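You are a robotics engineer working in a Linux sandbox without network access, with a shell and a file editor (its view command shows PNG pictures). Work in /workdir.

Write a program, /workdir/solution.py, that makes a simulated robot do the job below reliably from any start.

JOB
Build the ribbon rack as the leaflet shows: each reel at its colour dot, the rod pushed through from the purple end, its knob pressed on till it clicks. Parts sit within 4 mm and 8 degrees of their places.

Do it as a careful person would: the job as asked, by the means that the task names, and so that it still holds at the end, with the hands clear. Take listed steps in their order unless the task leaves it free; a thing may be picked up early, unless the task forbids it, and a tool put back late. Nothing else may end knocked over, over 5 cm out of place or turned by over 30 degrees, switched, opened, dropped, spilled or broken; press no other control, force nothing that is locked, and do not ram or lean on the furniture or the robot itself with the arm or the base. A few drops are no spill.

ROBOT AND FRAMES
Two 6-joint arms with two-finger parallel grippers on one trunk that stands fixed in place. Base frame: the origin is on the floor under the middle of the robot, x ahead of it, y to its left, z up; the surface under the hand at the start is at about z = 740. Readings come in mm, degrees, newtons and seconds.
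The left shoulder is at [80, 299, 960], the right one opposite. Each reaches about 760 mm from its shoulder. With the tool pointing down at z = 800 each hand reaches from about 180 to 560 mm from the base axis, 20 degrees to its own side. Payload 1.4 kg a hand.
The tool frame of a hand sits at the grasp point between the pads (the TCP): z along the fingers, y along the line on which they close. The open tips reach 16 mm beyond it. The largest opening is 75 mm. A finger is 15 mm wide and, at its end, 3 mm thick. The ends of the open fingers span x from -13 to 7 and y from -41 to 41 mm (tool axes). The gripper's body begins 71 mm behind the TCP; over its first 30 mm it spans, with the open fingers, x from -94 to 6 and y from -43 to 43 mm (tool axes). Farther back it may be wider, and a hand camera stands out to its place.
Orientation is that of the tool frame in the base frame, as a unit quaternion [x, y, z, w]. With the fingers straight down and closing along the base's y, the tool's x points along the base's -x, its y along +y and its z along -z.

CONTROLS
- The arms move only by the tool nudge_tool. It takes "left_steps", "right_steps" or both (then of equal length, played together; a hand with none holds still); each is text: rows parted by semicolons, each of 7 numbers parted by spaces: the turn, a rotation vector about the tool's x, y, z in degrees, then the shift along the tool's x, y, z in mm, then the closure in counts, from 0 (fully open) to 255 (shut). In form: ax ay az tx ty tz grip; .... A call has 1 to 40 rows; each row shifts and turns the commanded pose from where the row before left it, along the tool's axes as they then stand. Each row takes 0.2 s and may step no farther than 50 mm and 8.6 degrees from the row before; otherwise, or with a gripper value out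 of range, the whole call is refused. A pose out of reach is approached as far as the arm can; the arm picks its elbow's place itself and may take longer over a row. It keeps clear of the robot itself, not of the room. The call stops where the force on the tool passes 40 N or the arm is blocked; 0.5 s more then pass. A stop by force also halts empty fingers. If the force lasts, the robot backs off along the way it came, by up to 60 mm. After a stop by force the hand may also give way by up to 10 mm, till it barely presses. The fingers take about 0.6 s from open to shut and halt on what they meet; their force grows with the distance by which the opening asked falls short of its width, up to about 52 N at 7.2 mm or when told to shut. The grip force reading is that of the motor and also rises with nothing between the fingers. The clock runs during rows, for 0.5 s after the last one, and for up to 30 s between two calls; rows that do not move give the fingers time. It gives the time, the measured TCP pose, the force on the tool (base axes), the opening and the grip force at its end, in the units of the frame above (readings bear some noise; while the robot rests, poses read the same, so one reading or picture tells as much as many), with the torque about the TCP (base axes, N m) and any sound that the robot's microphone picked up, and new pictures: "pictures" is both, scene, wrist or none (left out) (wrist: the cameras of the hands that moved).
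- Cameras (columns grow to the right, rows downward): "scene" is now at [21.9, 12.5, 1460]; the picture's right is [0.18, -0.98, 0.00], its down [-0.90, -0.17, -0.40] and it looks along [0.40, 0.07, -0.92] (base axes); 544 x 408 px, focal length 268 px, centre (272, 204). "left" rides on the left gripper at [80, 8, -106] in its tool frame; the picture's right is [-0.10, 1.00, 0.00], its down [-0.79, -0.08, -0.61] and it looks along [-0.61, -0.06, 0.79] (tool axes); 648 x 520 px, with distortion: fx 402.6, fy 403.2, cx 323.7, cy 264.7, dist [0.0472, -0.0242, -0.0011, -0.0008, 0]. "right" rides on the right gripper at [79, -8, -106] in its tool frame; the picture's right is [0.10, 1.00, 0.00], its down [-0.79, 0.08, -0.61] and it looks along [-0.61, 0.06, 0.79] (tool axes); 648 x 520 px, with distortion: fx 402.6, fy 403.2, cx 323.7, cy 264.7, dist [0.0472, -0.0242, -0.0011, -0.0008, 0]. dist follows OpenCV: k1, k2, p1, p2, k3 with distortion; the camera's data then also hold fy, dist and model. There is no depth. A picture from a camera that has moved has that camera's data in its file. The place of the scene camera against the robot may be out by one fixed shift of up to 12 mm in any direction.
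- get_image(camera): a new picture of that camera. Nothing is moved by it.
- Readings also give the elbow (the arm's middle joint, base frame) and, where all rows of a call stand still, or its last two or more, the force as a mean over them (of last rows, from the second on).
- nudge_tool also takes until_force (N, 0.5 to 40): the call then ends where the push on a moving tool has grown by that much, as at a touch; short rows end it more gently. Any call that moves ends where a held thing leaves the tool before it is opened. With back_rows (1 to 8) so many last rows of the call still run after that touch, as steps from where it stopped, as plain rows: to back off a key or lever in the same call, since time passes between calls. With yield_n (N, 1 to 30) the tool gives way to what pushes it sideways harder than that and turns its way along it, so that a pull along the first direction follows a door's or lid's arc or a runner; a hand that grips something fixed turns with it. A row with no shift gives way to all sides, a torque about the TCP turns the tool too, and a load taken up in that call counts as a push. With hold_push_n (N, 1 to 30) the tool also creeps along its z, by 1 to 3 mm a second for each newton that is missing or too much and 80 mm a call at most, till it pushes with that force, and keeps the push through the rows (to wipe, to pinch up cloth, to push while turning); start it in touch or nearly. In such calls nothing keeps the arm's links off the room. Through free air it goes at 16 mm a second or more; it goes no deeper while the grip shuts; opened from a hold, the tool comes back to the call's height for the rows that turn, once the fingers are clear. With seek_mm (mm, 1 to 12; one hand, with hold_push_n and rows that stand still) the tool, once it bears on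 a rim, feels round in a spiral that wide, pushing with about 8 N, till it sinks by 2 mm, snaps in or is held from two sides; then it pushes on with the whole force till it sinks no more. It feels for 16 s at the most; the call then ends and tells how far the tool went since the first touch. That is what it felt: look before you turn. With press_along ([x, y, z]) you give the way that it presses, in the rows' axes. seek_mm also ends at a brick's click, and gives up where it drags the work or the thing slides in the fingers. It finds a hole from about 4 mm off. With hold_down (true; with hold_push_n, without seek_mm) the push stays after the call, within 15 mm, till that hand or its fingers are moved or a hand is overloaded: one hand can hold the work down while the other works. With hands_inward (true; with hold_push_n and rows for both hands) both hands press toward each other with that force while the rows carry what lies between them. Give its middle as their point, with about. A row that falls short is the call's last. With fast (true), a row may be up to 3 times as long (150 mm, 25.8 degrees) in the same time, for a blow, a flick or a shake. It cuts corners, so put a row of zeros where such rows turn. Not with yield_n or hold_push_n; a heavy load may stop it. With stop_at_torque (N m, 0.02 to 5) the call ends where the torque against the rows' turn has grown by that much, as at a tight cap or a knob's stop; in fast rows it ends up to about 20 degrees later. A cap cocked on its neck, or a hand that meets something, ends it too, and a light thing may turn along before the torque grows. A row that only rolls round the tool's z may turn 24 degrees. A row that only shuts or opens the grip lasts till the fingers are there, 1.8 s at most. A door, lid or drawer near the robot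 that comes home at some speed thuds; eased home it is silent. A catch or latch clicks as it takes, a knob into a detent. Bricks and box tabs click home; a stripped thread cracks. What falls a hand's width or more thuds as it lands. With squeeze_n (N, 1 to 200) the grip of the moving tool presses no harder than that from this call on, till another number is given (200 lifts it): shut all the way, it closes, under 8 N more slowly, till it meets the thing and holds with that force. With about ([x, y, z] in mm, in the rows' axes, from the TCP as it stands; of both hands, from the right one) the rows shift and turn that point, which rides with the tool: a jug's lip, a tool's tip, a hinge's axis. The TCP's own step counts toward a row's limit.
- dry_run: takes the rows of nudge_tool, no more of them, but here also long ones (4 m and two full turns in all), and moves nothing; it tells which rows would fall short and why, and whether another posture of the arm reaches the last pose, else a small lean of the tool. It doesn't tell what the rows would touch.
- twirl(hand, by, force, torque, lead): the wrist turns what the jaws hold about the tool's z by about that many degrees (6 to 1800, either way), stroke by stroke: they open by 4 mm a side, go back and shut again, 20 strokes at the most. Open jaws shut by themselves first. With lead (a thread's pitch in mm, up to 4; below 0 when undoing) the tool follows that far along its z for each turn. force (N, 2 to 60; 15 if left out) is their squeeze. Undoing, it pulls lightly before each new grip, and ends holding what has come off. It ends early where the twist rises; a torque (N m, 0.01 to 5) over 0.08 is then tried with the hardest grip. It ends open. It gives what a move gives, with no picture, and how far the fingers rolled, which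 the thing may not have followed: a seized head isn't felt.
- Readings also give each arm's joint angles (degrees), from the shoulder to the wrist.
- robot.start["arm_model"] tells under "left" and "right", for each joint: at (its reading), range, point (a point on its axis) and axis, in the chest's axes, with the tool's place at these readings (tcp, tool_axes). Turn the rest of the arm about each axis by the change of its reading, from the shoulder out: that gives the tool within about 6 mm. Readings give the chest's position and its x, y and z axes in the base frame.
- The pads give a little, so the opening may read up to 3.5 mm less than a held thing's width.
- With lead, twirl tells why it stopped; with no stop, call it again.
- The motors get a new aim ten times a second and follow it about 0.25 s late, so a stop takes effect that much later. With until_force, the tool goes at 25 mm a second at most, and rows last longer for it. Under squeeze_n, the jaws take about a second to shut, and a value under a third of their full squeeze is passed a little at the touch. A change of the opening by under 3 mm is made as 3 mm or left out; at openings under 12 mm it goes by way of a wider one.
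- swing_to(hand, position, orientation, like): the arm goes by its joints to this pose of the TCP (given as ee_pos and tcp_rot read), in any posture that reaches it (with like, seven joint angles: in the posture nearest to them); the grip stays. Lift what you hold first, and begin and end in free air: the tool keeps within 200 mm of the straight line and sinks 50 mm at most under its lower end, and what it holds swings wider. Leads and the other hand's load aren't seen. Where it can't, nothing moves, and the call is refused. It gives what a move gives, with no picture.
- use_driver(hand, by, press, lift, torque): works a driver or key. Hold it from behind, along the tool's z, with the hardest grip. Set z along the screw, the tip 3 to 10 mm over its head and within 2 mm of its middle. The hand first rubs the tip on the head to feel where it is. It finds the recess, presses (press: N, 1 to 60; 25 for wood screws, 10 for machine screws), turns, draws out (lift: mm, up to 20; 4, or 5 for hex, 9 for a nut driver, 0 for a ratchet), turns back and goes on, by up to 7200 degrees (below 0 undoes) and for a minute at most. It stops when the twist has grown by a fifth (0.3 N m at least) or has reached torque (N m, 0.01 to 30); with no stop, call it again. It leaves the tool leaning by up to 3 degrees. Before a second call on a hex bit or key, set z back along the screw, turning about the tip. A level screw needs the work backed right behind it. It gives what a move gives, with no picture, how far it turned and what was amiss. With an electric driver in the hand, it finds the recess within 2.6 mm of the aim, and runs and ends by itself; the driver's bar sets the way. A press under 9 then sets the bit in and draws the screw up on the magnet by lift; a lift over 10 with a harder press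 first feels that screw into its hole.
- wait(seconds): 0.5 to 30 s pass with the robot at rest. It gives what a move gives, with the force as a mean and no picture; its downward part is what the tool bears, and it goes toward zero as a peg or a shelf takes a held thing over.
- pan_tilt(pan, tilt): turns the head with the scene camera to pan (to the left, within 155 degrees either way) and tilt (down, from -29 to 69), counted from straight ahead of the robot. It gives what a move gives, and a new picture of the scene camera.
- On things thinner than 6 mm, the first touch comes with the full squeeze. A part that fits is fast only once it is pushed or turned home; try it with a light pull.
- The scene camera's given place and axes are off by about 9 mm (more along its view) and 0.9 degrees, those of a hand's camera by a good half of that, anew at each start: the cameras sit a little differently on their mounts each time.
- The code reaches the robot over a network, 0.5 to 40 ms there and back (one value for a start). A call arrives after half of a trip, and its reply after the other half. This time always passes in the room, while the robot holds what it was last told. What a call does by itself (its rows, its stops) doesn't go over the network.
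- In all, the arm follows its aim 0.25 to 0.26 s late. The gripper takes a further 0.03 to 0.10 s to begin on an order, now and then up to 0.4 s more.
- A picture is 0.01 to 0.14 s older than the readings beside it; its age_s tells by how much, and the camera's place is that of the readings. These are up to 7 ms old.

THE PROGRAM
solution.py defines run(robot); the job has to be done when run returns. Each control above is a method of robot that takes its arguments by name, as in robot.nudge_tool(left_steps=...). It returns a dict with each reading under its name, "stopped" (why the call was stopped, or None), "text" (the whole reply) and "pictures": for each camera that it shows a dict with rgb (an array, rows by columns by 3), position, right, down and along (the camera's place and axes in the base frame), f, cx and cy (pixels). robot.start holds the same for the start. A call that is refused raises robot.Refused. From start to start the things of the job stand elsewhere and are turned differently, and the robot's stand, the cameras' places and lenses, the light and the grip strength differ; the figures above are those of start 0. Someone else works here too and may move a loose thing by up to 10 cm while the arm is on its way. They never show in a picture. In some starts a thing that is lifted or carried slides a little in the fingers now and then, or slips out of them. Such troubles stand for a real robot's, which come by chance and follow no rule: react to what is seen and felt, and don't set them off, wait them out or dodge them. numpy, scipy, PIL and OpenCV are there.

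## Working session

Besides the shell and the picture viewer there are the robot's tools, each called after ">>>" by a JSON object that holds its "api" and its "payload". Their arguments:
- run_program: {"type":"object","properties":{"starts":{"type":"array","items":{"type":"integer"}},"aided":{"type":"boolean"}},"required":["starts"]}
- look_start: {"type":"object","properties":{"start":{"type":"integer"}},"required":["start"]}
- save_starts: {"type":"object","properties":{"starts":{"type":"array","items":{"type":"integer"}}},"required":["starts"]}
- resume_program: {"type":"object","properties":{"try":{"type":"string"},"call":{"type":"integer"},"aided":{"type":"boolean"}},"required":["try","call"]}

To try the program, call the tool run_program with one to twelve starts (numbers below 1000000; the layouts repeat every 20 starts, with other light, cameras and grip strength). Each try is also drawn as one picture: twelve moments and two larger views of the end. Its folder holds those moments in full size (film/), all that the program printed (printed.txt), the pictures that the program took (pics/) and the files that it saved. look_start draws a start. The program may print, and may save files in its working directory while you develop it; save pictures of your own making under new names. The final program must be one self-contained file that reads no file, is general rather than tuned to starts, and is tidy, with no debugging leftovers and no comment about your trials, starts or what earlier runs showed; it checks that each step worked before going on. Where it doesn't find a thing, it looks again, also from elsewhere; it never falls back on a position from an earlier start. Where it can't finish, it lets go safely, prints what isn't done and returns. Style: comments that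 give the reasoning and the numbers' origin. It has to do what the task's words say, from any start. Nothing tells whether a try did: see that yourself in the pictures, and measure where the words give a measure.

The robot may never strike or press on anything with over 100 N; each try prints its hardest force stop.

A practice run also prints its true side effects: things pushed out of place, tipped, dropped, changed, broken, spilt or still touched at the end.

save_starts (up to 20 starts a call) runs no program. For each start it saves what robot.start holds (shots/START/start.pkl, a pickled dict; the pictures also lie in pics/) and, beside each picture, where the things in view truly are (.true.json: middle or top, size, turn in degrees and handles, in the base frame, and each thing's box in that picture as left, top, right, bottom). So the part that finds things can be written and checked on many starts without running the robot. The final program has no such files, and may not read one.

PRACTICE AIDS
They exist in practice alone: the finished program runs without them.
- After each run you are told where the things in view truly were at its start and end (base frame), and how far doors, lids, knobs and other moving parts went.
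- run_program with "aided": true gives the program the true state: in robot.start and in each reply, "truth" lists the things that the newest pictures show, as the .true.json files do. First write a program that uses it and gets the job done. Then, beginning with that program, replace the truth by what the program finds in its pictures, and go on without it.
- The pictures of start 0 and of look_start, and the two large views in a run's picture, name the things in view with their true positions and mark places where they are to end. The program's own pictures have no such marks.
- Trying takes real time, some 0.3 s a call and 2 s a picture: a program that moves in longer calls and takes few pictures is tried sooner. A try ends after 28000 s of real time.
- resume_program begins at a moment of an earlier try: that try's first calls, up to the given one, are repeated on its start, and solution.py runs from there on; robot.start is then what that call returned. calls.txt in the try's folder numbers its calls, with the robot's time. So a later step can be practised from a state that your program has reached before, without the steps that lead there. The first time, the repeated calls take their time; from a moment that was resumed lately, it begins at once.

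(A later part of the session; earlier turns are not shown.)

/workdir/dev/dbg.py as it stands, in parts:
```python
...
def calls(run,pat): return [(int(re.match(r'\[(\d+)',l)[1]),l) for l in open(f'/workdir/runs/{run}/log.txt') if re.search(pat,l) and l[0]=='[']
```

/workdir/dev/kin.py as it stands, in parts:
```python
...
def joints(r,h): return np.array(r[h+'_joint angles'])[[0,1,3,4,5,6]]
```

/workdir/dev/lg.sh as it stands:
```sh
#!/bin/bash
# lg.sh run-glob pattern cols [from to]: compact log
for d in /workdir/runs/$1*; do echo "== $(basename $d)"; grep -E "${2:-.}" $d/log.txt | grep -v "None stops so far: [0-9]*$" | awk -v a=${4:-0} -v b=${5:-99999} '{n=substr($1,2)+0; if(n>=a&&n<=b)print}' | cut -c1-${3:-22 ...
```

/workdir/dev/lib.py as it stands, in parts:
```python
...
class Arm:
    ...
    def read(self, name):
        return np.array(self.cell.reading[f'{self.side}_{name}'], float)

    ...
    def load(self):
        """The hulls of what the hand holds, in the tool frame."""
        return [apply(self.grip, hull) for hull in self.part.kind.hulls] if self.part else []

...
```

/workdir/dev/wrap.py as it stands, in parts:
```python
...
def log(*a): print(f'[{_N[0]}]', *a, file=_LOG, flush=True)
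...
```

>>> {"api": "run_program", "payload": {"starts": [100,101,102,103,104,105,108,117]}}

```text
start 100: the program ran to its end; ended at 1136 s after 1017 calls; force stops 0; side effects: none; picture: runs/025_start100/film.png
truly, at the start (base frame, mm): rack divider middle [228.0, -170.0, 777.0], turned -90.0 degrees; end plate middle [228.0, -220.0, 777.0], turned -90.0 degrees; rack divider middle [228.0, -270.0, 777.0], turned -90.0 degrees; rack divider middle [328.0, -170.0, 777.0], turned -90.0 degrees; rack divider middle [328.0, -220.0, 777.0], turned -90.0 degrees; end plate middle [328.0, -270.0, 777.0], turned -90.0 degrees; ribbon reel middle [238.0, 265.0, 776.0], turned 179.0 degrees; ribbon reel middle [343.0, 265.0, 776.0], turned 178.0 degrees; ribbon reel middle [238.0, 315.0, 776.0], turned 179.0 degrees; ribbon reel middle [343.0, 315.0, 776.0], turned 178.0 degrees; ribbon reel middle [238.0, 215.0, 776.0], turned 178.0 degrees; rack rod middle [443.0, 7.0, 766.0], turned 0.0 degrees; end knob middle [443.0, 193.0, 759.0], turned -93.0 degrees; rack base middle [309.0, 35.0, 761.0], turned -90.0 degrees; ribbon project board middle [323.0, 20.0, 753.0], turned -90.0 degrees; leaflet middle [614.0, 42.0, 873.0], turned -92.0 degrees
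truly, at the end (base frame, mm): rack divider middle [342.0, -77.0, 765.0], turned -83.0 degrees; end plate middle [313.0, 118.0, 780.0], turned -89.0 degrees; rack divider middle [313.0, 84.0, 780.0], turned -89.0 degrees; rack divider middle [314.0, 23.0, 780.0], turned -89.0 degrees; rack divider middle [314.0, 54.0, 780.0], turned -89.0 degrees; end plate middle [315.0, -42.0, 780.0], turned -89.0 degrees; ribbon reel middle [238.0, 265.0, 776.0], turned -180.0 degrees; ribbon reel middle [343.0, 265.0, 776.0], turned -180.0 degrees; ribbon reel middle [238.0, 315.0, 776.0], turned -180.0 degrees; ribbon reel middle [343.0, 315.0, 776.0], turned -180.0 degrees; ribbon reel middle [238.0, 215.0, 776.0], turned -180.0 degrees; rack rod middle [443.0, 7.0, 766.0], turned 0.0 degrees; end knob middle [443.0, 193.0, 759.0], turned -148.0 degrees; rack base middle [310.0, 38.0, 761.0], turned -89.0 degrees; ribbon project board middle [323.0, 20.0, 753.0], turned -90.0 degrees
Stopped: the divider is not to be made out in the fingers. Not done: the plate in slot 5, the purple reel, the blue reel, the green reel, the yellow reel, the red reel, the rod, the knob

start 101: the program ran to its end; ended at 925 s after 790 calls; force stops 0; side effects: none; picture: runs/025_start101/film.png
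truly, at the start (base frame, mm): rack divider middle [328.0, -120.0, 777.0], turned -90.0 degrees; end plate middle [328.0, -170.0, 777.0], turned -90.0 degrees; rack divider middle [328.0, -220.0, 777.0], turned -90.0 degrees; rack divider middle [428.0, -120.0, 777.0], turned -90.0 degrees; rack divider middle [428.0, -170.0, 777.0], turned -90.0 degrees; end plate middle [428.0, -220.0, 777.0], turned -90.0 degrees; ribbon reel middle [338.0, 315.0, 776.0], turned 179.0 degrees; ribbon reel middle [443.0, 315.0, 776.0], turned 178.0 degrees; ribbon reel middle [338.0, 365.0, 776.0], turned 179.0 degrees; ribbon reel middle [443.0, 365.0, 776.0], turned 178.0 degrees; ribbon reel middle [338.0, 265.0, 776.0], turned 178.0 degrees; rack rod middle [543.0, 57.0, 766.0], turned 0.0 degrees; end knob middle [543.0, 243.0, 759.0], turned -93.0 degrees; rack base middle [409.0, 85.0, 761.0], turned -90.0 degrees; ribbon project board middle [423.0, 70.0, 753.0], turned -90.0 degrees
truly, at the end (base frame, mm): rack divider middle [413.0, 100.0, 780.0], turned -90.0 degrees; end plate middle [414.0, 165.0, 780.0], turned -90.0 degrees; rack divider middle [413.0, 131.0, 780.0], turned -90.0 degrees; rack divider middle [412.0, 38.0, 780.0], turned -90.0 degrees; rack divider middle [413.0, 68.0, 780.0], turned -90.0 degrees; end plate middle [412.0, 4.0, 780.0], turned -90.0 degrees; ribbon reel middle [413.0, 147.0, 794.0], turned 180.0 degrees; ribbon reel middle [413.0, 114.0, 794.0], turned 155.0 degrees; ribbon reel middle [413.0, 83.0, 794.0], turned 180.0 degrees; ribbon reel middle [412.0, 52.0, 794.0], turned 180.0 degrees; ribbon reel middle [412.0, 24.0, 794.0], turned 0.0 degrees; rack rod middle [413.0, 79.0, 793.0], turned 0.0 degrees; end knob middle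 [414.0, 183.0, 794.0], turned -2.0 degrees; rack base middle [409.0, 84.0, 761.0], turned -90.0 degrees; ribbon project board middle [423.0, 70.0, 753.0], turned -90.0 degrees
The rack is built.

start 102: the program ran to its end; ended at 1142 s after 942 calls; force stops 0; side effects: none; picture: runs/025_start102/film.png
truly, at the start (base frame, mm): rack divider middle [428.0, -120.0, 777.0], turned -90.0 degrees; end plate middle [428.0, -170.0, 777.0], turned -90.0 degrees; rack divider middle [428.0, -220.0, 777.0], turned -90.0 degrees; rack divider middle [528.0, -120.0, 777.0], turned -90.0 degrees; rack divider middle [528.0, -170.0, 777.0], turned -90.0 degrees; end plate middle [528.0, -220.0, 777.0], turned -90.0 degrees; ribbon reel middle [438.0, 315.0, 776.0], turned 179.0 degrees; ribbon reel middle [543.0, 315.0, 776.0], turned 178.0 degrees; ribbon reel middle [438.0, 365.0, 776.0], turned 179.0 degrees; ribbon reel middle [543.0, 365.0, 776.0], turned 178.0 degrees; ribbon reel middle [438.0, 265.0, 776.0], turned 178.0 degrees; rack rod middle [643.0, 57.0, 766.0], turned 0.0 degrees; end knob middle [643.0, 243.0, 759.0], turned -93.0 degrees
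truly, at the end (base frame, mm): rack divider middle [513.0, 101.0, 780.0], turned -90.0 degrees; end plate middle [513.0, 166.0, 780.0], turned -90.0 degrees; rack divider middle [513.0, 132.0, 780.0], turned -90.0 degrees; rack divider middle [513.0, 39.0, 780.0], turned -90.0 degrees; rack divider middle [513.0, 70.0, 780.0], turned -90.0 degrees; end plate middle [514.0, 5.0, 780.0], turned -90.0 degrees; ribbon reel middle [513.0, 146.0, 794.0], turned 0.0 degrees; ribbon reel middle [513.0, 115.0, 794.0], turned 1.0 degrees; ribbon reel middle [513.0, 84.0, 794.0], turned 0.0 degrees; ribbon reel middle [514.0, 53.0, 794.0], turned 0.0 degrees; ribbon reel middle [514.0, 25.0, 794.0], turned 0.0 degrees; rack rod middle [513.0, 81.0, 794.0], turned 0.0 degrees; end knob middle [513.0, 185.0, 794.0], turned 0.0 degrees; rack base middle [509.0, 86.0, 761.0], turned -90.0 degrees
The rack is built.

start 103: the program ran to its end; ended at 1011 s after 865 calls; force stops 0; side effects: none; picture: runs/025_start103/film.png
truly, at the start (base frame, mm): rack divider middle [378.0, -170.0, 777.0], turned -90.0 degrees; end plate middle [378.0, -220.0, 777.0], turned -90.0 degrees; rack divider middle [378.0, -270.0, 777.0], turned -90.0 degrees; rack divider middle [478.0, -170.0, 777.0], turned -90.0 degrees; rack divider middle [478.0, -220.0, 777.0], turned -90.0 degrees; end plate middle [478.0, -270.0, 777.0], turned -90.0 degrees; ribbon reel middle [388.0, 265.0, 776.0], turned 179.0 degrees; ribbon reel middle [493.0, 265.0, 776.0], turned 178.0 degrees; ribbon reel middle [388.0, 315.0, 776.0], turned 179.0 degrees; ribbon reel middle [493.0, 315.0, 776.0], turned 178.0 degrees; ribbon reel middle [388.0, 215.0, 776.0], turned 178.0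 degrees; rack rod middle [593.0, 7.0, 766.0], turned 0.0 degrees; end knob middle [593.0, 193.0, 759.0], turned -93.0 degrees; rack base middle [459.0, 35.0, 761.0], turned -90.0 degrees; ribbon project board middle [473.0, 20.0, 753.0], turned -90.0 degrees
truly, at the end (base frame, mm): rack divider middle [463.0, 82.0, 780.0], turned -90.0 degrees; end plate middle [463.0, 116.0, 780.0], turned -90.0 degrees; rack divider middle [463.0, 51.0, 780.0], turned -91.0 degrees; rack divider middle [462.0, -10.0, 780.0], turned -90.0 degrees; rack divider middle [462.0, 20.0, 780.0], turned -91.0 degrees; end plate middle [462.0, -45.0, 780.0], turned -90.0 degrees; ribbon reel middle [463.0, 99.0, 794.0], turned 180.0 degrees; ribbon reel middle [463.0, 67.0, 794.0], turned 0.0 degrees; ribbon reel middle [462.0, 34.0, 794.0], turned 0.0 degrees; ribbon reel middle [462.0, 5.0, 794.0], turned 180.0 degrees; ribbon reel middle [462.0, -24.0, 794.0], turned 0.0 degrees; rack rod middle [463.0, 31.0, 793.0], turned 0.0 degrees; end knob middle [463.0, 135.0, 793.0], turned 179.0 degrees; rack base middle [458.0, 36.0, 761.0], turned -90.0 degrees
The rack is built.

start 104: the program ran to its end; ended at 895 s after 759 calls; force stops 0; side effects: none; picture: runs/025_start104/film.png
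truly, at the start (base frame, mm): rack divider middle [328.0, -170.0, 777.0], turned -90.0 degrees; end plate middle [328.0, -220.0, 777.0], turned -90.0 degrees; rack divider middle [328.0, -270.0, 777.0], turned -90.0 degrees; rack divider middle [428.0, -170.0, 777.0], turned -90.0 degrees; rack divider middle [428.0, -220.0, 777.0], turned -90.0 degrees; end plate middle [428.0, -270.0, 777.0], turned -90.0 degrees; ribbon reel middle [338.0, 265.0, 776.0], turned 179.0 degrees; ribbon reel middle [443.0, 265.0, 776.0], turned 178.0 degrees; ribbon reel middle [338.0, 315.0, 776.0], turned 179.0 degrees; ribbon reel middle [443.0, 315.0, 776.0], turned 178.0 degrees; ribbon reel middle [338.0, 215.0, 776.0], turned 178.0 degrees; rack rod middle [543.0, 7.0, 766.0], turned 0.0 degrees; end knob middle [543.0, 193.0, 759.0], turned -93.0 degrees; rack base middle [409.0, 35.0, 761.0], turned -90.0 degrees; ribbon project board middle [423.0, 20.0, 753.0], turned -90.0 degrees
truly, at the end (base frame, mm): rack divider middle [412.0, 51.0, 780.0], turned -91.0 degrees; end plate middle [413.0, 116.0, 780.0], turned -91.0 degrees; rack divider middle [412.0, 83.0, 780.0], turned -91.0 degrees; rack divider middle [412.0, -10.0, 780.0], turned -91.0 degrees; rack divider middle [412.0, 20.0, 780.0], turned -91.0 degrees; end plate middle [412.0, -44.0, 780.0], turned -91.0 degrees; ribbon reel middle [413.0, 97.0, 794.0], turned 179.0 degrees; ribbon reel middle [412.0, 65.0, 794.0], turned 179.0 degrees; ribbon reel middle [412.0, 35.0, 794.0], turned -1.0 degrees; ribbon reel middle [412.0, 6.0, 794.0], turned 179.0 degrees; ribbon reel middle [411.0, -24.0, 794.0], turned -1.0 degrees; rack rod middle [412.0, 31.0, 793.0], turned -1.0 degrees; end knob middle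 [414.0, 136.0, 793.0], turned 179.0 degrees; rack base middle [408.0, 36.0, 761.0], turned -91.0 degrees
The rack is built.

start 105: the program ran to its end; ended at 2123 s after 1950 calls; force stops 0; side effects: none; picture: runs/025_start105/film.png
truly, at the start (base frame, mm): rack divider middle [328.0, -120.0, 777.0], turned -90.0 degrees; end plate middle [328.0, -170.0, 777.0], turned -90.0 degrees; rack divider middle [328.0, -220.0, 777.0], turned -90.0 degrees; rack divider middle [428.0, -170.0, 777.0], turned -90.0 degrees; end plate middle [428.0, -220.0, 777.0], turned -90.0 degrees; ribbon reel middle [338.0, 315.0, 776.0], turned 179.0 degrees; ribbon reel middle [443.0, 315.0, 776.0], turned 178.0 degrees; ribbon reel middle [338.0, 365.0, 776.0], turned 179.0 degrees; ribbon reel middle [443.0, 365.0, 776.0], turned 178.0 degrees; ribbon reel middle [338.0, 265.0, 776.0], turned 178.0 degrees; rack rod middle [543.0, 57.0, 766.0], turned 0.0 degrees; end knob middle [543.0, 243.0, 759.0], turned -93.0 degrees; rack base middle [409.0, 85.0, 761.0], turned -90.0 degrees; ribbon project board middle [423.0, 70.0, 753.0], turned -90.0 degrees; leaflet middle [728.0, 135.0, 873.0], turned -97.0 degrees
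truly, at the end (base frame, mm): rack divider middle [384.0, -29.0, 765.0], turned -90.0 degrees; end plate middle [413.0, 174.0, 780.0], turned -88.0 degrees; rack divider middle [414.0, 140.0, 780.0], turned -87.0 degrees; rack divider middle [415.0, 109.0, 780.0], turned -87.0 degrees; rack divider middle [416.0, 79.0, 780.0], turned -88.0 degrees; end plate middle [419.0, 14.0, 780.0], turned -88.0 degrees; ribbon reel middle [338.0, 315.0, 776.0], turned -180.0 degrees; ribbon reel middle [443.0, 315.0, 776.0], turned -180.0 degrees; ribbon reel middle [338.0, 365.0, 776.0], turned -180.0 degrees; ribbon reel middle [443.0, 365.0, 776.0], turned -180.0 degrees; ribbon reel middle [338.0, 265.0, 776.0], turned -180.0 degrees; rack rod middle [543.0, 57.0, 766.0], turned 0.0 degrees; rack base middle [412.0, 94.0, 761.0], turned -88.0 degrees; ribbon project board middle [423.0, 70.0, 753.0], turned -90.0 degrees
Stopped: the divider does not go in. Not done: the plate in slot 5, the purple reel, the blue reel, the green reel, the yellow reel, the red reel, the rod, the knob

start 108: the program ran to its end; ended at 978 s after 859 calls; force stops 0; side effects: none; picture: runs/025_start108/film.png
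truly, at the start (base frame, mm): rack divider middle [328.0, -170.0, 777.0], turned -90.0 degrees; end plate middle [328.0, -220.0, 777.0], turned -90.0 degrees; rack divider middle [328.0, -270.0, 777.0], turned -90.0 degrees; rack divider middle [428.0, -170.0, 777.0], turned -90.0 degrees; rack divider middle [428.0, -220.0, 777.0], turned -90.0 degrees; end plate middle [428.0, -270.0, 777.0], turned -90.0 degrees; ribbon reel middle [338.0, 265.0, 776.0], turned 179.0 degrees; ribbon reel middle [443.0, 265.0, 776.0], turned 178.0 degrees; ribbon reel middle [338.0, 315.0, 776.0], turned 179.0 degrees; ribbon reel middle [443.0, 315.0, 776.0], turned 178.0 degrees; ribbon reel middle [338.0, 215.0, 776.0], turned 178.0 degrees; rack rod middle [543.0, 7.0, 766.0], turned 0.0 degrees; end knob middle [543.0, 193.0, 759.0], turned -93.0 degrees; rack base middle [409.0, 35.0, 761.0], turned -90.0 degrees; ribbon project board middle [423.0, 20.0, 753.0], turned -90.0 degrees; leaflet middle [736.0, 70.0, 873.0], turned -81.0 degrees
truly, at the end (base frame, mm): rack divider middle [413.0, 50.0, 780.0], turned -90.0 degrees; end plate middle [413.0, 115.0, 780.0], turned -91.0 degrees; rack divider middle [413.0, 81.0, 780.0], turned -90.0 degrees; rack divider middle [412.0, 19.0, 780.0], turned -90.0 degrees; rack divider middle [412.0, -12.0, 780.0], turned -91.0 degrees; end plate middle [412.0, -46.0, 780.0], turned -90.0 degrees; ribbon reel middle [413.0, 97.0, 794.0], turned 180.0 degrees; ribbon reel middle [412.0, 64.0, 794.0], turned 180.0 degrees; ribbon reel middle [412.0, 35.0, 794.0], turned 180.0 degrees; ribbon reel middle [412.0, 5.0, 794.0], turned 0.0 degrees; ribbon reel middle [412.0, -26.0, 794.0], turned 0.0 degrees; rack rod middle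 [413.0, 30.0, 793.0], turned 0.0 degrees; end knob middle [413.0, 134.0, 793.0], turned 179.0 degrees; rack base middle [408.0, 35.0, 761.0], turned -90.0 degrees
The rack is built.

start 117: the program ran to its end; ended at 970 s after 811 calls; force stops 0; side effects: none; picture: runs/025_start117/film.png
truly, at the start (base frame, mm): rack divider middle [278.0, -120.0, 777.0], turned -90.0 degrees; end plate middle [278.0, -170.0, 777.0], turned -90.0 degrees; rack divider middle [278.0, -220.0, 777.0], turned -90.0 degrees; rack divider middle [378.0, -120.0, 777.0], turned -90.0 degrees; rack divider middle [378.0, -170.0, 777.0], turned -90.0 degrees; end plate middle [378.0, -220.0, 777.0], turned -90.0 degrees; ribbon reel middle [288.0, 315.0, 776.0], turned 179.0 degrees; ribbon reel middle [393.0, 315.0, 776.0], turned 178.0 degrees; ribbon reel middle [288.0, 365.0, 776.0], turned 179.0 degrees; ribbon reel middle [393.0, 365.0, 776.0], turned 178.0 degrees; ribbon reel middle [288.0, 265.0, 776.0], turned 178.0 degrees; rack rod middle [493.0, 57.0, 766.0], turned 0.0 degrees; end knob middle [493.0, 243.0, 759.0], turned -93.0 degrees; rack base middle [359.0, 85.0, 761.0], turned -90.0 degrees; ribbon project board middle [373.0, 70.0, 753.0], turned -90.0 degrees; leaflet middle [702.0, 44.0, 873.0], turned -99.0 degrees
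truly, at the end (base frame, mm): rack divider middle [363.0, 132.0, 780.0], turned -90.0 degrees; end plate middle [362.0, 166.0, 780.0], turned -90.0 degrees; rack divider middle [363.0, 101.0, 780.0], turned -90.0 degrees; rack divider middle [362.0, 39.0, 780.0], turned -90.0 degrees; rack divider middle [362.0, 70.0, 780.0], turned -90.0 degrees; end plate middle [363.0, 4.0, 780.0], turned -90.0 degrees; ribbon reel middle [362.0, 148.0, 794.0], turned -180.0 degrees; ribbon reel middle [362.0, 116.0, 794.0], turned -180.0 degrees; ribbon reel middle [362.0, 84.0, 794.0], turned -180.0 degrees; ribbon reel middle [362.0, 56.0, 794.0], turned -180.0 degrees; ribbon reel middle [362.0, 25.0, 794.0], turned -180.0 degrees; rack rod middle [363.0, 79.0, 793.0], turned 0.0 degrees; end knob middle [362.0, 183.0, 793.0], turned 2.0 degrees; rack base middle [358.0, 85.0, 761.0], turned -90.0 degrees; ribbon project board middle [373.0, 70.0, 753.0], turned -90.0 degrees
The rack is built.
```

```bash
cd /workdir; dev/lg.sh 025 "TROUBLE|wide|stuck|moving|SLID" 140 | head -60
```

```text
== 025_start100
[89] grip end plate [-1.27 -0.08 -8.32 -0.08 1.31 0.01] 130 0.96 SLID 55
[260] TROUBLE stopped in row 4 (right hand): the held thing left the tool; the commanded pose is now the measured one
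[517] stuck [0.68 1.77 22.79 0.04 0.43 -0.02] [-1.9 -1.9 7.1]
[536] stuck [1.44 1.92 22.3 0.06 -0.37 0.31] [-1.4 -2.1 8.2]
[555] stuck [2.56 2.63 22.77 -0.75 1.25 -0.93] [-0.8 -0.2 9.6]
[574] stuck [3.08 2.36 22.48 -0.57 0.42 0.14] [-1.5 -2.3 11.9]
[593] stuck [2.35 3.09 22.38 -1.47 1.46 -0.3] [-1.1 -0.8 11.8]
[612] stuck [1.79 1.85 22.27 -0.96 1.21 0.72] [-0.7 -1.6 13.6]
[651] stuck [1.03 1.74 21.75 0.01 0.02 0.72] [-0.9 -0.4 5.7]
[670] stuck [3.11 2.43 22.11 -1.37 1.07 -1.04] [-0.7 -0.1 6.4]
[723] TROUBLE the divider does not go in
[834] stuck [0.74 1.87 21.83 0.01 0.16 -0.04] [-1.3 -0.8 5.4]
[853] stuck [2.89 3.19 21.87 0.09 0.18 0.27] [-0.7 -1.1 7.2]
[896] grip divider [0.8 -0.03 0.84 -0.03 -6.12 0.01] 55 0.54 SLID 30
[960] TROUBLE the divider does not go in
[974] grip divider [3.36 0.05 1.43 0.02 -2.28 -0.02] 35 0.38 SLID 25
[974] TROUBLE the divider is not to be made out in the fingers
[990] grip divider [3.04 0.04 1.02 0.02 -3.43 -0.01] 36 0.39 SLID 24
[990] TROUBLE the divider is not to be made out in the fingers
[1006] grip divider [3.04 0.04 2.13 0.02 -2.28 -0.01] 34 0.37 SLID 19
[1006] TROUBLE the divider is not to be made out in the fingers
== 025_start101
[577] grip yellow reel [0.56 0.03 -6.96 0.01 -0. -0.03] 55 0.95 SLID 24
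[613] grip red reel [-0.03 0.05 0.92 -0. -0. -0.02] 50 0.91 SLID 44
== 025_start102
[92] grip end plate [-2.25 0.09 1.65 0.02 -0.53 -0.07] 110 0.91 SLID 99
[611] grip purple reel [2.05 -0.16 -2.42 0.01 -0. 0.07] 45 0.78 SLID 34
[738] grip yellow reel [0.53 -0.02 -1.82 0.03 0. -0.03] 48 0.81 SLID 43
== 025_start103
[205] grip end plate [-0.54 -0.01 -6.58 -0.02 -2.72 -0.01] 107 0.85 SLID 61
[570] grip green reel [2.08 0.04 -1.78 -0.01 -0. -0.] 43 0.72 SLID 38
[790] TROUBLE the fingers do not get down around the knob
== 025_start104
[579] grip red reel [1.6 -0.1 -1.99 -0.01 -0. 0.04] 49 0.74 SLID 44
== 025_start105
[342] TROUBLE stopped in row 5 (right hand): the held thing left the tool; the commanded pose is now the measured one
[673] grip divider [3.74 -0.02 -5.18 0.02 1.91 0.02] 50 0.42 SLID 38
[676] TROUBLE stopped in row 3 (right hand): the held thing left the tool; the commanded pose is now the measured one
[802] grip divider [1.16 0.01 -0.85 0.03 -1.17 0.01] 51 0.48 SLID 42
[824] stuck [2.16 1.99 22.13 0.06 -0.09 -0.53] [-2.6 -1.3 3.3]
[986] TROUBLE the divider does not go in
[1133] stuck [2.04 2.82 23.24 -0.86 1.28 -0.51] [-2.8 -1.3 4.5]
[1316] TROUBLE the divider does not go in
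[1353] stuck [2.74 2.65 22.08 -0.53 0.5 0.09] [-0.7 -0.8 2.8]
[1432] stuck [2.51 1.75 22.21 -0.22 0.51 -0.75] [-1. -0.2 4.9]
[1528] stuck [1.83 2.14 21.85 0.05 -0.27 0.24] [0.6 0. 4.7]
[1587] stuck [3.24 2.25 21.48 1.9 0.56 -0.18] [0.7 0.8 2.7]
[1594] TROUBLE the divider does not go in
[1609] grip divider [-0.01 0.01 -0.77 0.02 -0.36 0.01] 54 0.51 SLID 48
[1754] stuck [1.73 2.07 21.9 -0.39 0.31 0.3] [-1.7 -0.6 3.6]
[1941] TROUBLE the divider does not go in
== 025_start108
[463] grip purple reel [0.15 -0.03 -6.03 -0.01 0. -0.01] 48 0.84 SLID 26
[684] grip red reel [1.34 -0.04 0.72 -0.02 0. 0.] 42 0.78 SLID 36
== 025_start117
[645] grip red reel [1.32 0. -1.27 -0. -0. -0.01] 39 0.72 SLID 34
```

View /workdir/runs/025_start100/film.png

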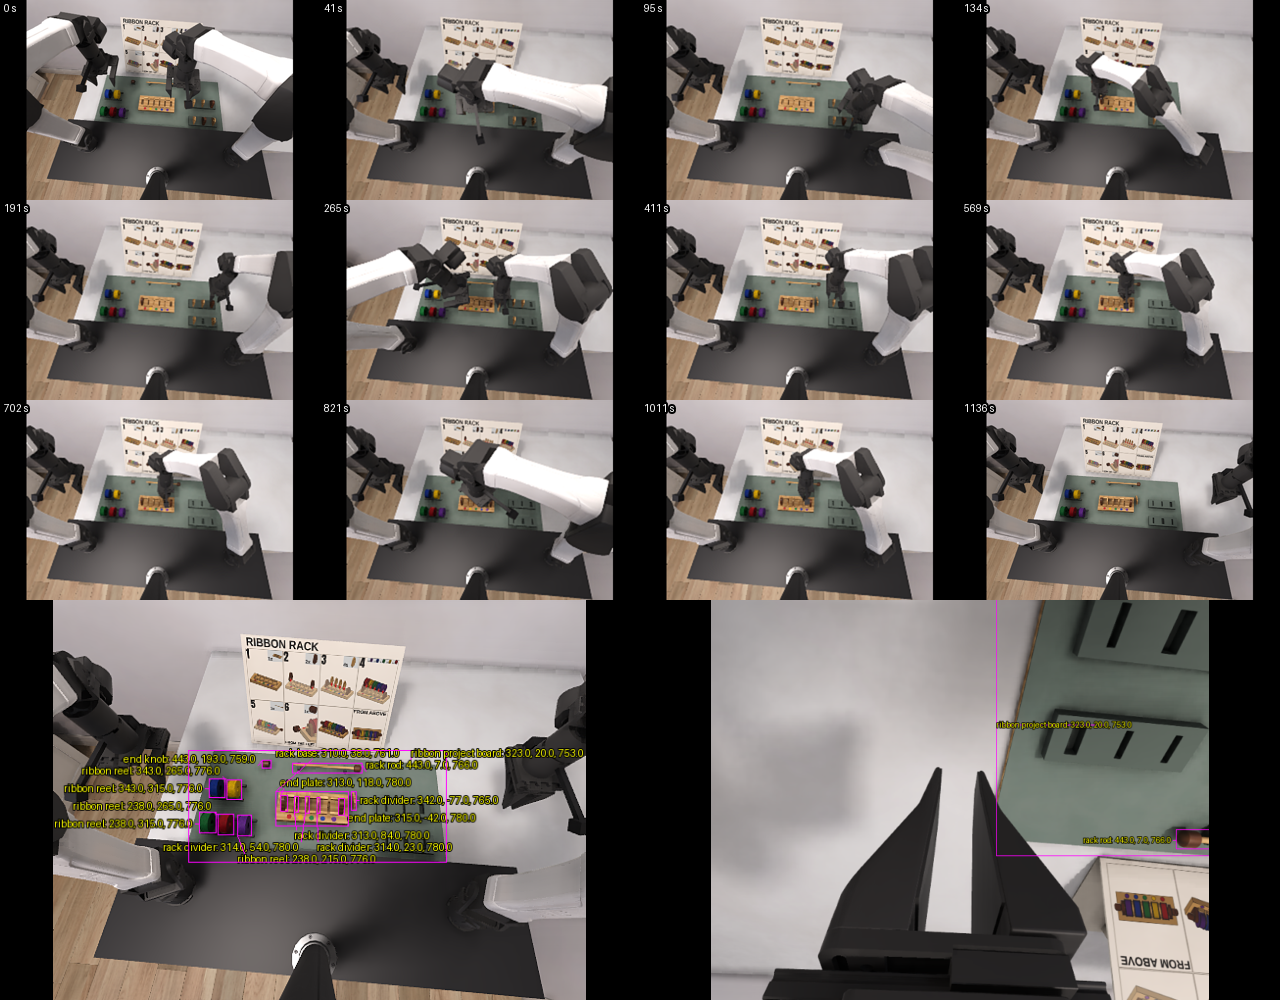

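```bash
cd /workdir; dev/lg.sh 025_start100 "." 150 240 520 | grep -v "  base \|dry_run\|tap\|home" | head -70
```

```text
== 025_start100
[241] base [-0.76 -0.82 0.99 -0.16 0.06 0.05] 240 1.0
[241] left divider [0.05 -0.29 -0.02 -0.2 0. 0.07] 49 0.63
[248] guess divider 0.85 [68, 63] [226.55 -173.1 765.81 -0.09 0.31 179.69]
[248] guess divider 0.35 [28, 26] [222.16 -174.44 768.29 -0.66 14.77 6.99]
[248] guess divider 0.35 [28, 26] [222.16 -174.44 768.29 -22.27 -0.99 -171.59]
[248] guess divider 0.9 [68, 73] [226.72 -172.16 764.53 0.42 -0.2 178.85]
[248] guess divider 0.61 [34, 60] [219.19 -172.23 767.2 0.12 14.88 -0.77]
[248] guess divider 0.61 [34, 60] [219.19 -172.23 767.2 23.21 -0.19 177.72]
[248] found divider [-78.99 -204.25 0.7 0.28 0.04 179.54]
[248] PLATE 2 2 right 0
[252] refine divider [-0.09 0.09 -0.42 0.06 -0.03 -0.09] 68 0.88
[255] took divider 5.7 [-0.45 0.26 -0.22 0.03 0.05 -0.06]
[260] >> nudge_tool stopped in row 4 (right hand): the held thing left the tool; the commanded pose is now the measured one stopped in row 4 (right 
[260] TROUBLE stopped in row 4 (right hand): the held thing left the tool; the commanded pose is now the measured one
[270] base [1.14 0.13 1.96 -0.12 -0.1 -0.09] 254 0.98
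[278] guess divider 0.94 [66, 105] [325.04 -226.78 765.24 0.55 -0.77 -179.39]
[278] guess divider 0.31 [27, 21] [320.41 -228.19 768.09 -0.75 14.79 6.6]
[278] guess divider 0.31 [27, 21] [320.4 -228.18 768.08 -22.35 -1.13 -171.96]
[278] guess divider 0.97 [69, 105] [325.33 -224.88 764.23 0.16 -0.13 179.45]
[278] guess divider 0.74 [41, 79] [317.02 -224.75 767. 0.37 14.95 -0.45]
[278] guess divider 0.74 [41, 79] [317.02 -224.75 767. 23.37 -0.58 178.02]
[278] found divider [19.35 -256.56 -1.57 -0.17 -0.05 -179.79]
[278] PLATE 2 2 right 0
[282] refine divider [0.24 0.49 -1.25 0. -0.02 -0.6] 68 0.89
[285] took divider 5.7 [0.7 0.38 0.65 -0. 0.05 -0.09]
[294] base [-1.03 0.64 0.51 0.05 0.05 0.05] 201 0.99
[294] base [0.54 -0.99 -1.32 -0.1 -0.04 -0.15] 182 0.86
[294] grip divider [-0.37 -0.01 0.8 0.01 -0.24 0.01] 91 0.91 91
[302] base [-0.87 -0.77 -1.89 -0.01 0.16 0.02] 221 1.0
[305] base [0.09 0.24 -0.33 0.03 0.02 -0.] 224 0.99
[313] base [0.06 0.7 0.01 0.06 -0.04 -0.03] 201 1.0
[318] base [-0.28 -0.74 0.76 -0.02 0. 0.15] 217 1.0
[318] left divider [0.44 0.07 0.41 -0.21 0.02 -0.2] 54 0.68
[325] guess divider 0.99 [73, 79] [326.52 -175.56 764.59 -0.48 0.34 179.22]
[325] guess divider 0.33 [31, 20] [322.57 -177.2 767.87 -0.01 14.78 5.36]
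[325] guess divider 0.33 [31, 20] [322.57 -177.2 767.87 -22.48 -0.02 -173.2]
[325] guess divider 0.93 [66, 76] [325.8 -174.44 764.21 0.65 0.15 179.28]
[325] guess divider 0.67 [34, 68] [318.53 -174.07 765.98 0.47 14.94 -0.35]
[325] guess divider 0.67 [34, 68] [318.53 -174.07 765.98 23.35 -0.74 178.12]
[325] found divider [21.28 -206.84 0.66 -0.78 0.55 179.93]
[325] PLATE 3 3 right 0
[329] refine divider [-0.33 0.42 -0.24 0. 0.03 -0.55] 65 0.92
[332] took divider 5.7 [0.3 0.97 0.27 0.08 -0.09 0.17]
[341] base [1.71 -0.33 2.03 -0.04 -0.21 -0.04] 174 0.99
[341] base [0.05 -1.59 -1.38 -0.19 -0.03 -0.18] 158 0.88
[341] grip divider [-0.33 -0.01 0.01 0.01 0.01 0.02] 95 0.94 95
[349] base [-1.43 -0.43 -1.23 0.02 0.19 -0.04] 199 0.99
[352] base [0.67 -0.26 -0.5 -0.09 -0.09 0.04] 204 0.99
[358] base [0.03 0.33 -0.28 0.1 0.02 0.01] 177 1.0
[363] base [-0.33 -0.16 0.9 -0.05 -0. 0.03] 195 1.0
[363] left divider [0.65 0.03 0.37 -0.21 0.01 0.09] 49 0.63
[375] saw purple reel [-71.63 180.15 11.67 -0.15 0.17 177.76]
[378] saw rod [132.86 -23.23 2.4 -0.11 -0.1 0.04]
[378] saw knob [133.3 158.04 -4.94 -0.12 -0.08 14.76]
[381] saw blue reel [34.31 283.3 11.65 0.14 -0.17 -176.24]
[381] saw green reel [-70.6 284.05 11.47 0.14 -0.17 -176.24]
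[381] saw purple reel [-70.76 181.69 11.67 -0.16 0.16 174.76]
[381] saw knob [133.53 157.39 -4.94 -0.16 0.14 166.76]
[381] saw red reel [-70.75 232.75 11.57 0.15 -0.17 -179.24]
[381] saw yellow reel [33.94 231.68 11.75 -0.16 0.16 174.76]
[384] saw knob [131.34 158.58 -4.95 -0.16 0.13 163.76]
[389] saw knob [133.11 152.39 -4.93 -0.15 0.17 177.76]
[389] saw divider [15.43 -116.71 4.38 -1. 14.89 6.7]
[395] guess divider 0.6 [17, 86] [324.7 -83.85 764.32 0.03 -1.38 -175.48]
[395] guess divider 0.59 [19, 88] [325. -83.71 767.7 23.26 -0.33 -173.82]
[395] guess divider 0.59 [19, 88] [325. -83.71 767.7 -0.21 -15.24 4.64]
[395] found divider [18.47 -114.69 0.38 0.18 -1.69 -174.71]
[395] PLATE 4 4 right 0
[399] refine divider [-1.19 0.57 0.46 0. -0.01 2.31] 52 0.68
```

```bash
cd /workdir; dev/lg.sh 025_start105 "." 150 325 810 | grep -v "  base \|dry_run\|tap\|home\|saw" | head -60; cat dev/v.py
```

```text
== 025_start105
[332] guess divider 0.93 [66, 74] [319.41 -125.54 765.24 -1.1 0.57 179.53]
[332] guess divider 0.34 [27, 25] [314.67 -127.28 767.85 -0.91 14.9 4.79]
[332] guess divider 0.34 [27, 25] [314.67 -127.28 767.85 -22.74 -1.39 -173.73]
[332] guess divider 0.89 [59, 75] [318.84 -124.69 764.47 0.8 0.15 178.94]
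[332] guess divider 0.67 [34, 66] [312.03 -124.57 765.81 -0.02 14.94 -0.94]
[332] guess divider 0.66 [34, 65] [312.03 -124.57 765.81 23.28 0.03 177.55]
[332] found divider [-77.57 -208.5 -0.82 0.95 -0.63 -179.25]
[332] PLATE 2 2 right 25
[336] refine divider [-0.91 0.14 0.42 0.1 0.01 -0.72] 63 0.82
[340] took divider 5.6 [-0.42 -0.17 0.54 -0.05 0.17 -0.15]
[342] >> nudge_tool stopped in row 5 (right hand): the held thing left the tool; the commanded pose is now the measured one stopped in row 5 (right 
[342] TROUBLE stopped in row 5 (right hand): the held thing left the tool; the commanded pose is now the measured one
[352] base [0.05 -0.48 0.4 -0.23 -0.01 0.02] 256 0.99
[360] guess divider 0.99 [74, 76] [418.66 -129.04 764.89 -0.27 0.95 179.16]
[360] guess divider 0.36 [29, 26] [413.63 -130.57 767.7 -0.26 14.73 3.86]
[360] guess divider 0.35 [29, 25] [413.63 -130.57 767.7 -22.59 -0.4 -174.69]
[360] guess divider 0.99 [73, 107] [418.68 -127. 764.07 0.53 -0.04 179.3]
[360] guess divider 0.71 [38, 73] [411.34 -126.97 765.91 -0.04 14.93 -0.8]
[360] guess divider 0.69 [35, 73] [411.34 -126.97 765.91 23.29 0.06 177.68]
[360] found divider [21.4 -208.43 -2.25 -0.67 0.09 -179.29]
[360] PLATE 2 2 right 25
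[364] refine divider [-0.79 0.42 -1.37 0. 0.02 -0.71] 70 0.91
[367] took divider 5.6 [-0.48 -0.05 0.95 -0.11 0.04 0.09]
[376] base [-0.94 0.03 -0.45 0.02 0.08 0.08] 174 0.94
[376] base [0.88 -0.53 0.39 0.06 -0.01 -0.09] 168 0.85
[376] grip divider [-0.16 0. 0.63 0.02 -0.24 0.05] 103 0.94 103
[384] base [0.22 0.19 -0.59 0.04 0.12 0.02] 154 0.96
[386] base [-0.53 -0.11 -0.88 -0.05 0.01 -0.06] 170 0.98
[390] base [-0.23 -0.07 -0.75 -0.01 -0.43 0.03] 173 0.94
[395] base [0.63 -0.13 1.6 0.01 0.38 0.02] 141 0.98
[395] left divider [0.02 -0.39 0.52 -0.1 0.01 0.26] 63 0.79
[402] guess divider 0.97 [69, 106] [417.62 -179.19 764.59 0.31 -0.91 -179.55]
[402] guess divider 0.38 [34, 25] [412.43 -181.27 767.92 -0.31 14.72 4.12]
[402] guess divider 0.38 [34, 25] [412.45 -181.27 767.92 -22.56 -0.48 -174.44]
[402] guess divider 0.96 [67, 106] [417.6 -177.31 764.31 0.3 0.19 179.69]
[402] guess divider 0.65 [31, 65] [409.88 -176.99 766.5 0.47 14.92 0.11]
[402] guess divider 0.66 [33, 66] [409.88 -176.99 766.49 -23.35 0.73 -178.36]
[402] found divider [22.91 -258.97 0.22 -0.19 -0.6 -178.54]
[402] PLATE 3 3 right 15
[406] refine divider [-0.97 0.95 -0.41 0.05 0.02 -1.29] 67 0.87
[409] took divider 5.7 [0.93 0.61 0.88 0.07 0.04 0.01]
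[418] base [1.02 -0.17 2.25 -0.07 0.24 0.05] 154 0.96
[418] base [1.04 -0.93 0.15 0.11 0.04 -0.09] 143 0.8
[418] grip divider [0.05 -0.01 0.14 0.03 -0.51 0.04] 103 0.98 103
[426] base [-0.53 0.41 -1.28 0.19 0.24 0.03] 169 0.99
[429] base [0.22 -0.23 -0.29 -0.07 -0.09 0.01] 180 0.99
[435] base [0.01 -0.18 -0.68 -0.04 -0.04 0.05] 167 0.99
[440] base [0.25 0.39 2.02 0.03 -0.11 0.01] 164 1.0
[440] left divider [0.37 -0.08 0.24 -0.34 0.01 0.26] 57 0.71
[481] guess divider 0.17 [20, 6] [271.28 -127.27 768.08 -0.43 14.74 9.04]
[481] guess divider 0.18 [21, 6] [271.28 -127.26 768.08 -21.98 -0.64 -169.57]
[481] guess divider 0.37 [35, 23] [276.88 -124.55 764.36 -0.25 -0.08 -167.65]
[481] guess divider 0.52 [8, 73] [267.26 -120.88 767.65 0.52 14.85 -0.76]
[481] guess divider 0.52 [8, 73] [267.26 -120.88 767.65 23.16 -0.81 177.74]
[481] guess divider 0.6 [19, 73] [272.55 -120.8 763.08 -0.04 -0.38 179.]
[481] found divider [-124.54 -205.08 0.51 0.05 0.6 -179.77]
[481] PLATE 4 4 right 5
[485] refine divider [-1.1 1.36 1.41 -0.02 0.03 -0.14] 57 0.74
[489] took divider 5.5 [0.78 0.58 0.62 0.09 -0.1 0.36]
#!/usr/bin/env python3
"""v.py run cols scale n[:x0,y0,x1,y1] ...   montage of logged views with fitted outlines -> pics/a.png"""
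import sys,pickle,cv2,numpy as np
sys.path.insert(0,'/workdir/dev')
from bundle import mont
V=pickle.load(open(f'/workdir/runs/{sys.argv[1]}/views.pkl','rb'))
if len(sys.argv)<3: print([v['n'] for v in V]); sys.exit()
cols,sc=int(sys.argv[2]),float(sys.argv[3]); ims=[]
for a in sys.argv[4:]:
    n,*c=a.split(':'); raw=n.endswith('r'); n=n.rstrip('r'); v=min(V[::-1],key=lambda v:abs(v['n']-int(n))) if n[0]!='i' else V[int(n[1:])]
    im=cv2.imdecode(v['rgb'],1)[...,::-1]; fr=cv2.imdecode(v['free'],0)
    im=cv2.resize((255*(im/255.)**.8).astype(np.uint8),None,fx=sc,fy=sc,interpolation=cv2.INTER_CUBIC if sc>1 else cv2.INTER_AREA)
    if not raw:
        cv2.drawContours(im,[(c_*sc).astype(np.int32) for c_ in cv2.findContours(1-fr,cv2.RETR_LIST,cv2.CHAIN_APPROX_SIMPLE)[0]],-1,(255,200,0),1)
        for uv,good,*_ in v['marks'][-8:]:
            for p,g in zip(uv,good): cv2.circle(im,tuple(np.round(((p+.5)*sc-.5)*16).astype(int)),16,(0,255,0) if g else (255,0,255),-1,cv2.LINE_AA,4)
    if 'dist' in v['pic']: im=im[::-1,::-1]
    if c: x0,y0,x1,y1=[int(int(x)*sc) for x in c[0].split(',')]; im=im[y0:y1,x0:x1]
    im=np.ascontiguousarray(im); cv2.putText(im,str(v['n']),(3,18),0,.6,(0,255,255),2); ims.append(im)
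mont(ims,cols,'/workdir/pics/a.png')
```

```bash
cd /workdir; dev/lg.sh 025_start100 "." 130 399 540 | grep -v "  base \|dry_run" | head -22; dev/lg.sh 025_start105 "." 130 489 700 | grep -v "  base \|dry_run" | head -14; grep -n "^26[01] \|^ *26[01]" runs/025_start100/calls.txt | cut -c1-300; dev/v.py 025_start100 3 0.66 389r 392r 395r 399r 412r 411r
```

```text
== 025_start100
[399] refine divider [-1.19 0.57 0.46 0. -0.01 2.31] 52 0.68
[402] took divider 5.1 [0.07 -0.18 -0.77 0.04 -0.11 -0.16]
[411] base [0.56 0.19 1.99 -0.11 -0.12 -0.04] 149 1.0
[411] base [-0.25 -1.19 -1.37 -0.14 0.02 -0.21] 134 0.84
[411] grip divider [1.16 -0.1 -2.59 -0.03 -0.43 0.03] 67 0.64 67
[419] base [-0.8 -0.35 -0.81 0.04 0.11 0.01] 175 1.0
[422] base [-0.35 0.72 -0.22 0.12 0.07 0.07] 169 0.99
[424] tap True ((0.0), (0.0)) [-0.27 -0.45 0.] [4.38 -0.04 -0.15 -0.54] -> [0.1 -0.15 0.16] [-0.1 -0.
[426] base [-0.04 0.1 0.42 0.01 -0.01 0.01] 175 0.99
[432] tap True ((0.0), (0.0)) [-0.22 -0.31 0.] [4.19 -0.37 0.18 -0.86] -> [0.06 -0.06 0.22] [1.1 -0.
[434] base [-0.09 -0.22 0.43 0. 0.01 0.] 165 0.99
[447] tap False ((-0.6), (0.0)) [-1.29 -0.51 0.] [5.81 -0.49 0.39 -1.21] -> [-1.41 -0.69 -0.1] [0.2 0.
[449] base [0.29 -0.23 -0.09 -0.1 -0.06 0.03] 167 1.0
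[453] tap True ((0.6), (0.0)) [0.4 -0.14 0.] [6.86 -0.24 -0.1 -0.77] -> [0.22 -0.4 -0.47] [-1.7 -0.
[455] base [0.4 1.22 -0.27 0.14 -0.01 0.16] 177 0.98
[469] tap False ((0.0), (0.3)) [-0.8 -0.37 0.] [5.79 -0.37 0.31 -1.16] -> [-0.3 0.26 -0.31] [-0.9 -0
[471] base [0.31 -0.22 0.28 -0.07 -0.12 0.11] 176 1.0
[485] tap False ((0.0), (-0.3)) [-0.47 -0.59 0.] [6.59 -0.18 0.16 -0.52] -> [-0.96 -0.71 -0.72] [-0.7 -
[495] base [-0.36 0.85 0.79 -0.02 0.07 0.09] 153 1.0
[495] base [1.02 -1.79 -1.71 -0.18 -0.02 -0.19] 140 0.88
[495] grip divider [0.2 -0.01 -0.13 0.03 -0.35 0.01] 68 0.66 68
== 025_start105
[489] took divider 5.5 [0.78 0.58 0.62 0.09 -0.1 0.36]
[498] base [-0.23 0.25 2.48 -0.03 -0.09 0.06] 140 1.0
[498] base [1.7 -1.62 0.81 0.02 0.01 -0.52] 128 0.77
[498] grip divider [1.26 -0.04 -0.84 0.02 -0.58 0.04] 52 0.5 52
[506] base [0.95 0.19 0.34 0.13 0.03 -0.] 176 0.95
[511] base [-0.45 0.08 -1.43 -0.05 0.01 0.01] 156 0.99
[519] tap True ((0.0), (0.0)) [0.31 0.01 0.] [3.91 0.01 0.04 -0.2] -> [-0.14 -0.31 -2.87] [-0.3 -0.9 
[521] base [0.22 0.09 -0.39 -0.02 -0.11 0.03] 141 1.0
[521] home [0.38 -0.09 11.96 0.29 -0.14 0.19] [1.8 1. 5.7]
[523] base [-0.58 0.39 -1.62 0.03 0.16 -0.05] 141 1.0
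[523] home [1.09 0.18 11.72 0.5 -0.42 0.12] [0.5 -0.9 9.]
[525] base [-0.12 -0.2 3.04 0.02 -0.05 0.02] 148 0.97
[537] tap True ((0.0), (0.0)) [0.19 -0.2 0.] [3.17 0.5 -0.35 -0.31] -> [1.09 0.65 -1.48] [-2.3 -1.
260:260 322.7 s nudge_tool
261:261 324.2 s wait
```

View /workdir/pics/a.png

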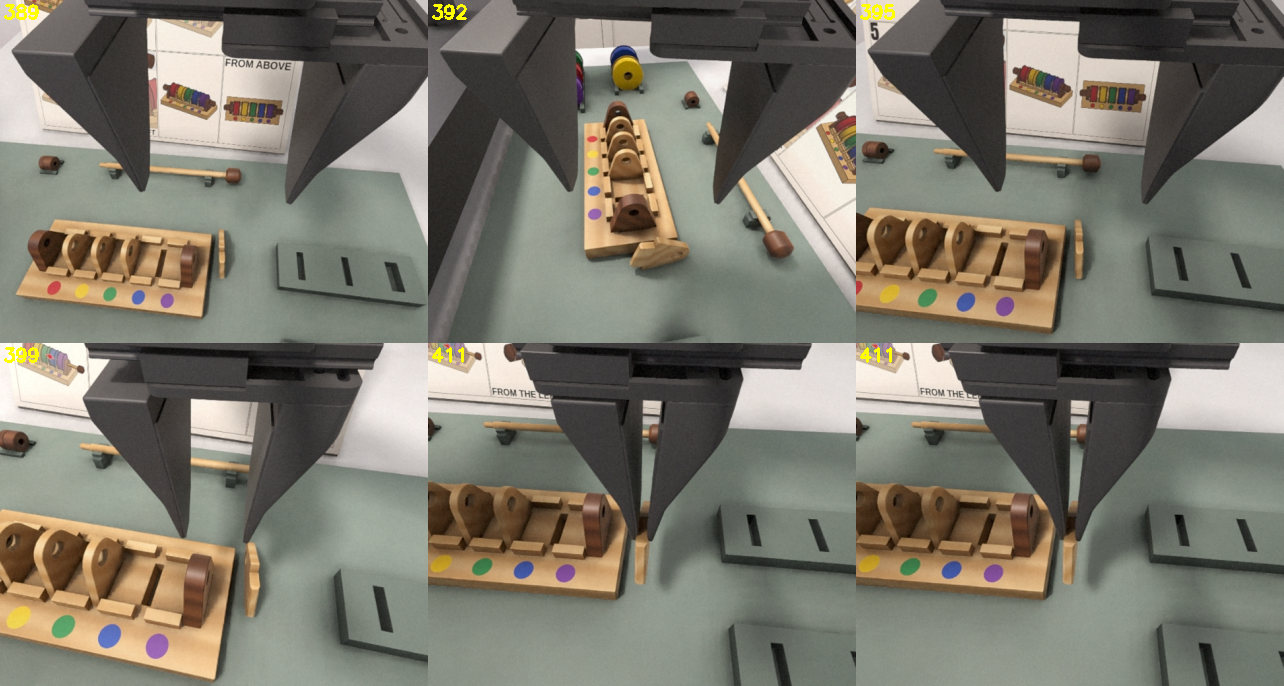

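```bash
cd /workdir; grep -l "left the tool" runs/*/log.txt; dev/py <<'P'
import glob,re,pickle
for d in sorted(glob.glob('runs/0[12]*')):
    try: L=open(d+'/log.txt').read().split('\n')
    except: continue
    T={}
    for l in open(d+'/calls.txt'):
        m=re.match(r'\s*(\d+)\s+([\d.]+) s',l)
        if m: T[int(m[1])]=float(m[2])
    took=None
    for l in L:
        if ' took ' in l: took=(int(re.match(r'\[(\d+)',l)[1]),l.split('took')[1][:14])
        if '>>' in l and 'left the tool' in l:
            n=int(re.match(r'\[(\d+)',l)[1])
            try:
                J=pickle.load(open(d+'/joints.pkl','rb'))
                js=[j for j in J if took[0]<=j['n']<=n]
                print(d,took,n,[(j['n']-took[0],round(j['t']-js[0]['t'],1),(j['T'][:3,3]-js[0]['T'][:3,3]).round().astype(int).tolist()) for j in js][-4:])
            except Exception as e: print(d,took,n,e)
P
dev/v.py 025_start105 3 0.66 352r 472r 478r 481r 485r 700r
```

```text
runs/020_start23/log.txt
runs/020_start37/log.txt
runs/022_start43/log.txt
runs/025_start100/log.txt
runs/025_start105/log.txtTraceback (most recent call last):
  File "/tmp/_p.py", line 8, in <module>
    for l in open(d+'/calls.txt'):
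             ~~~~^^^^^^^^^^^^^^^^
FileNotFoundError: [Errno 2] No such file or directory: 'runs/020_start22/calls.txt'
```

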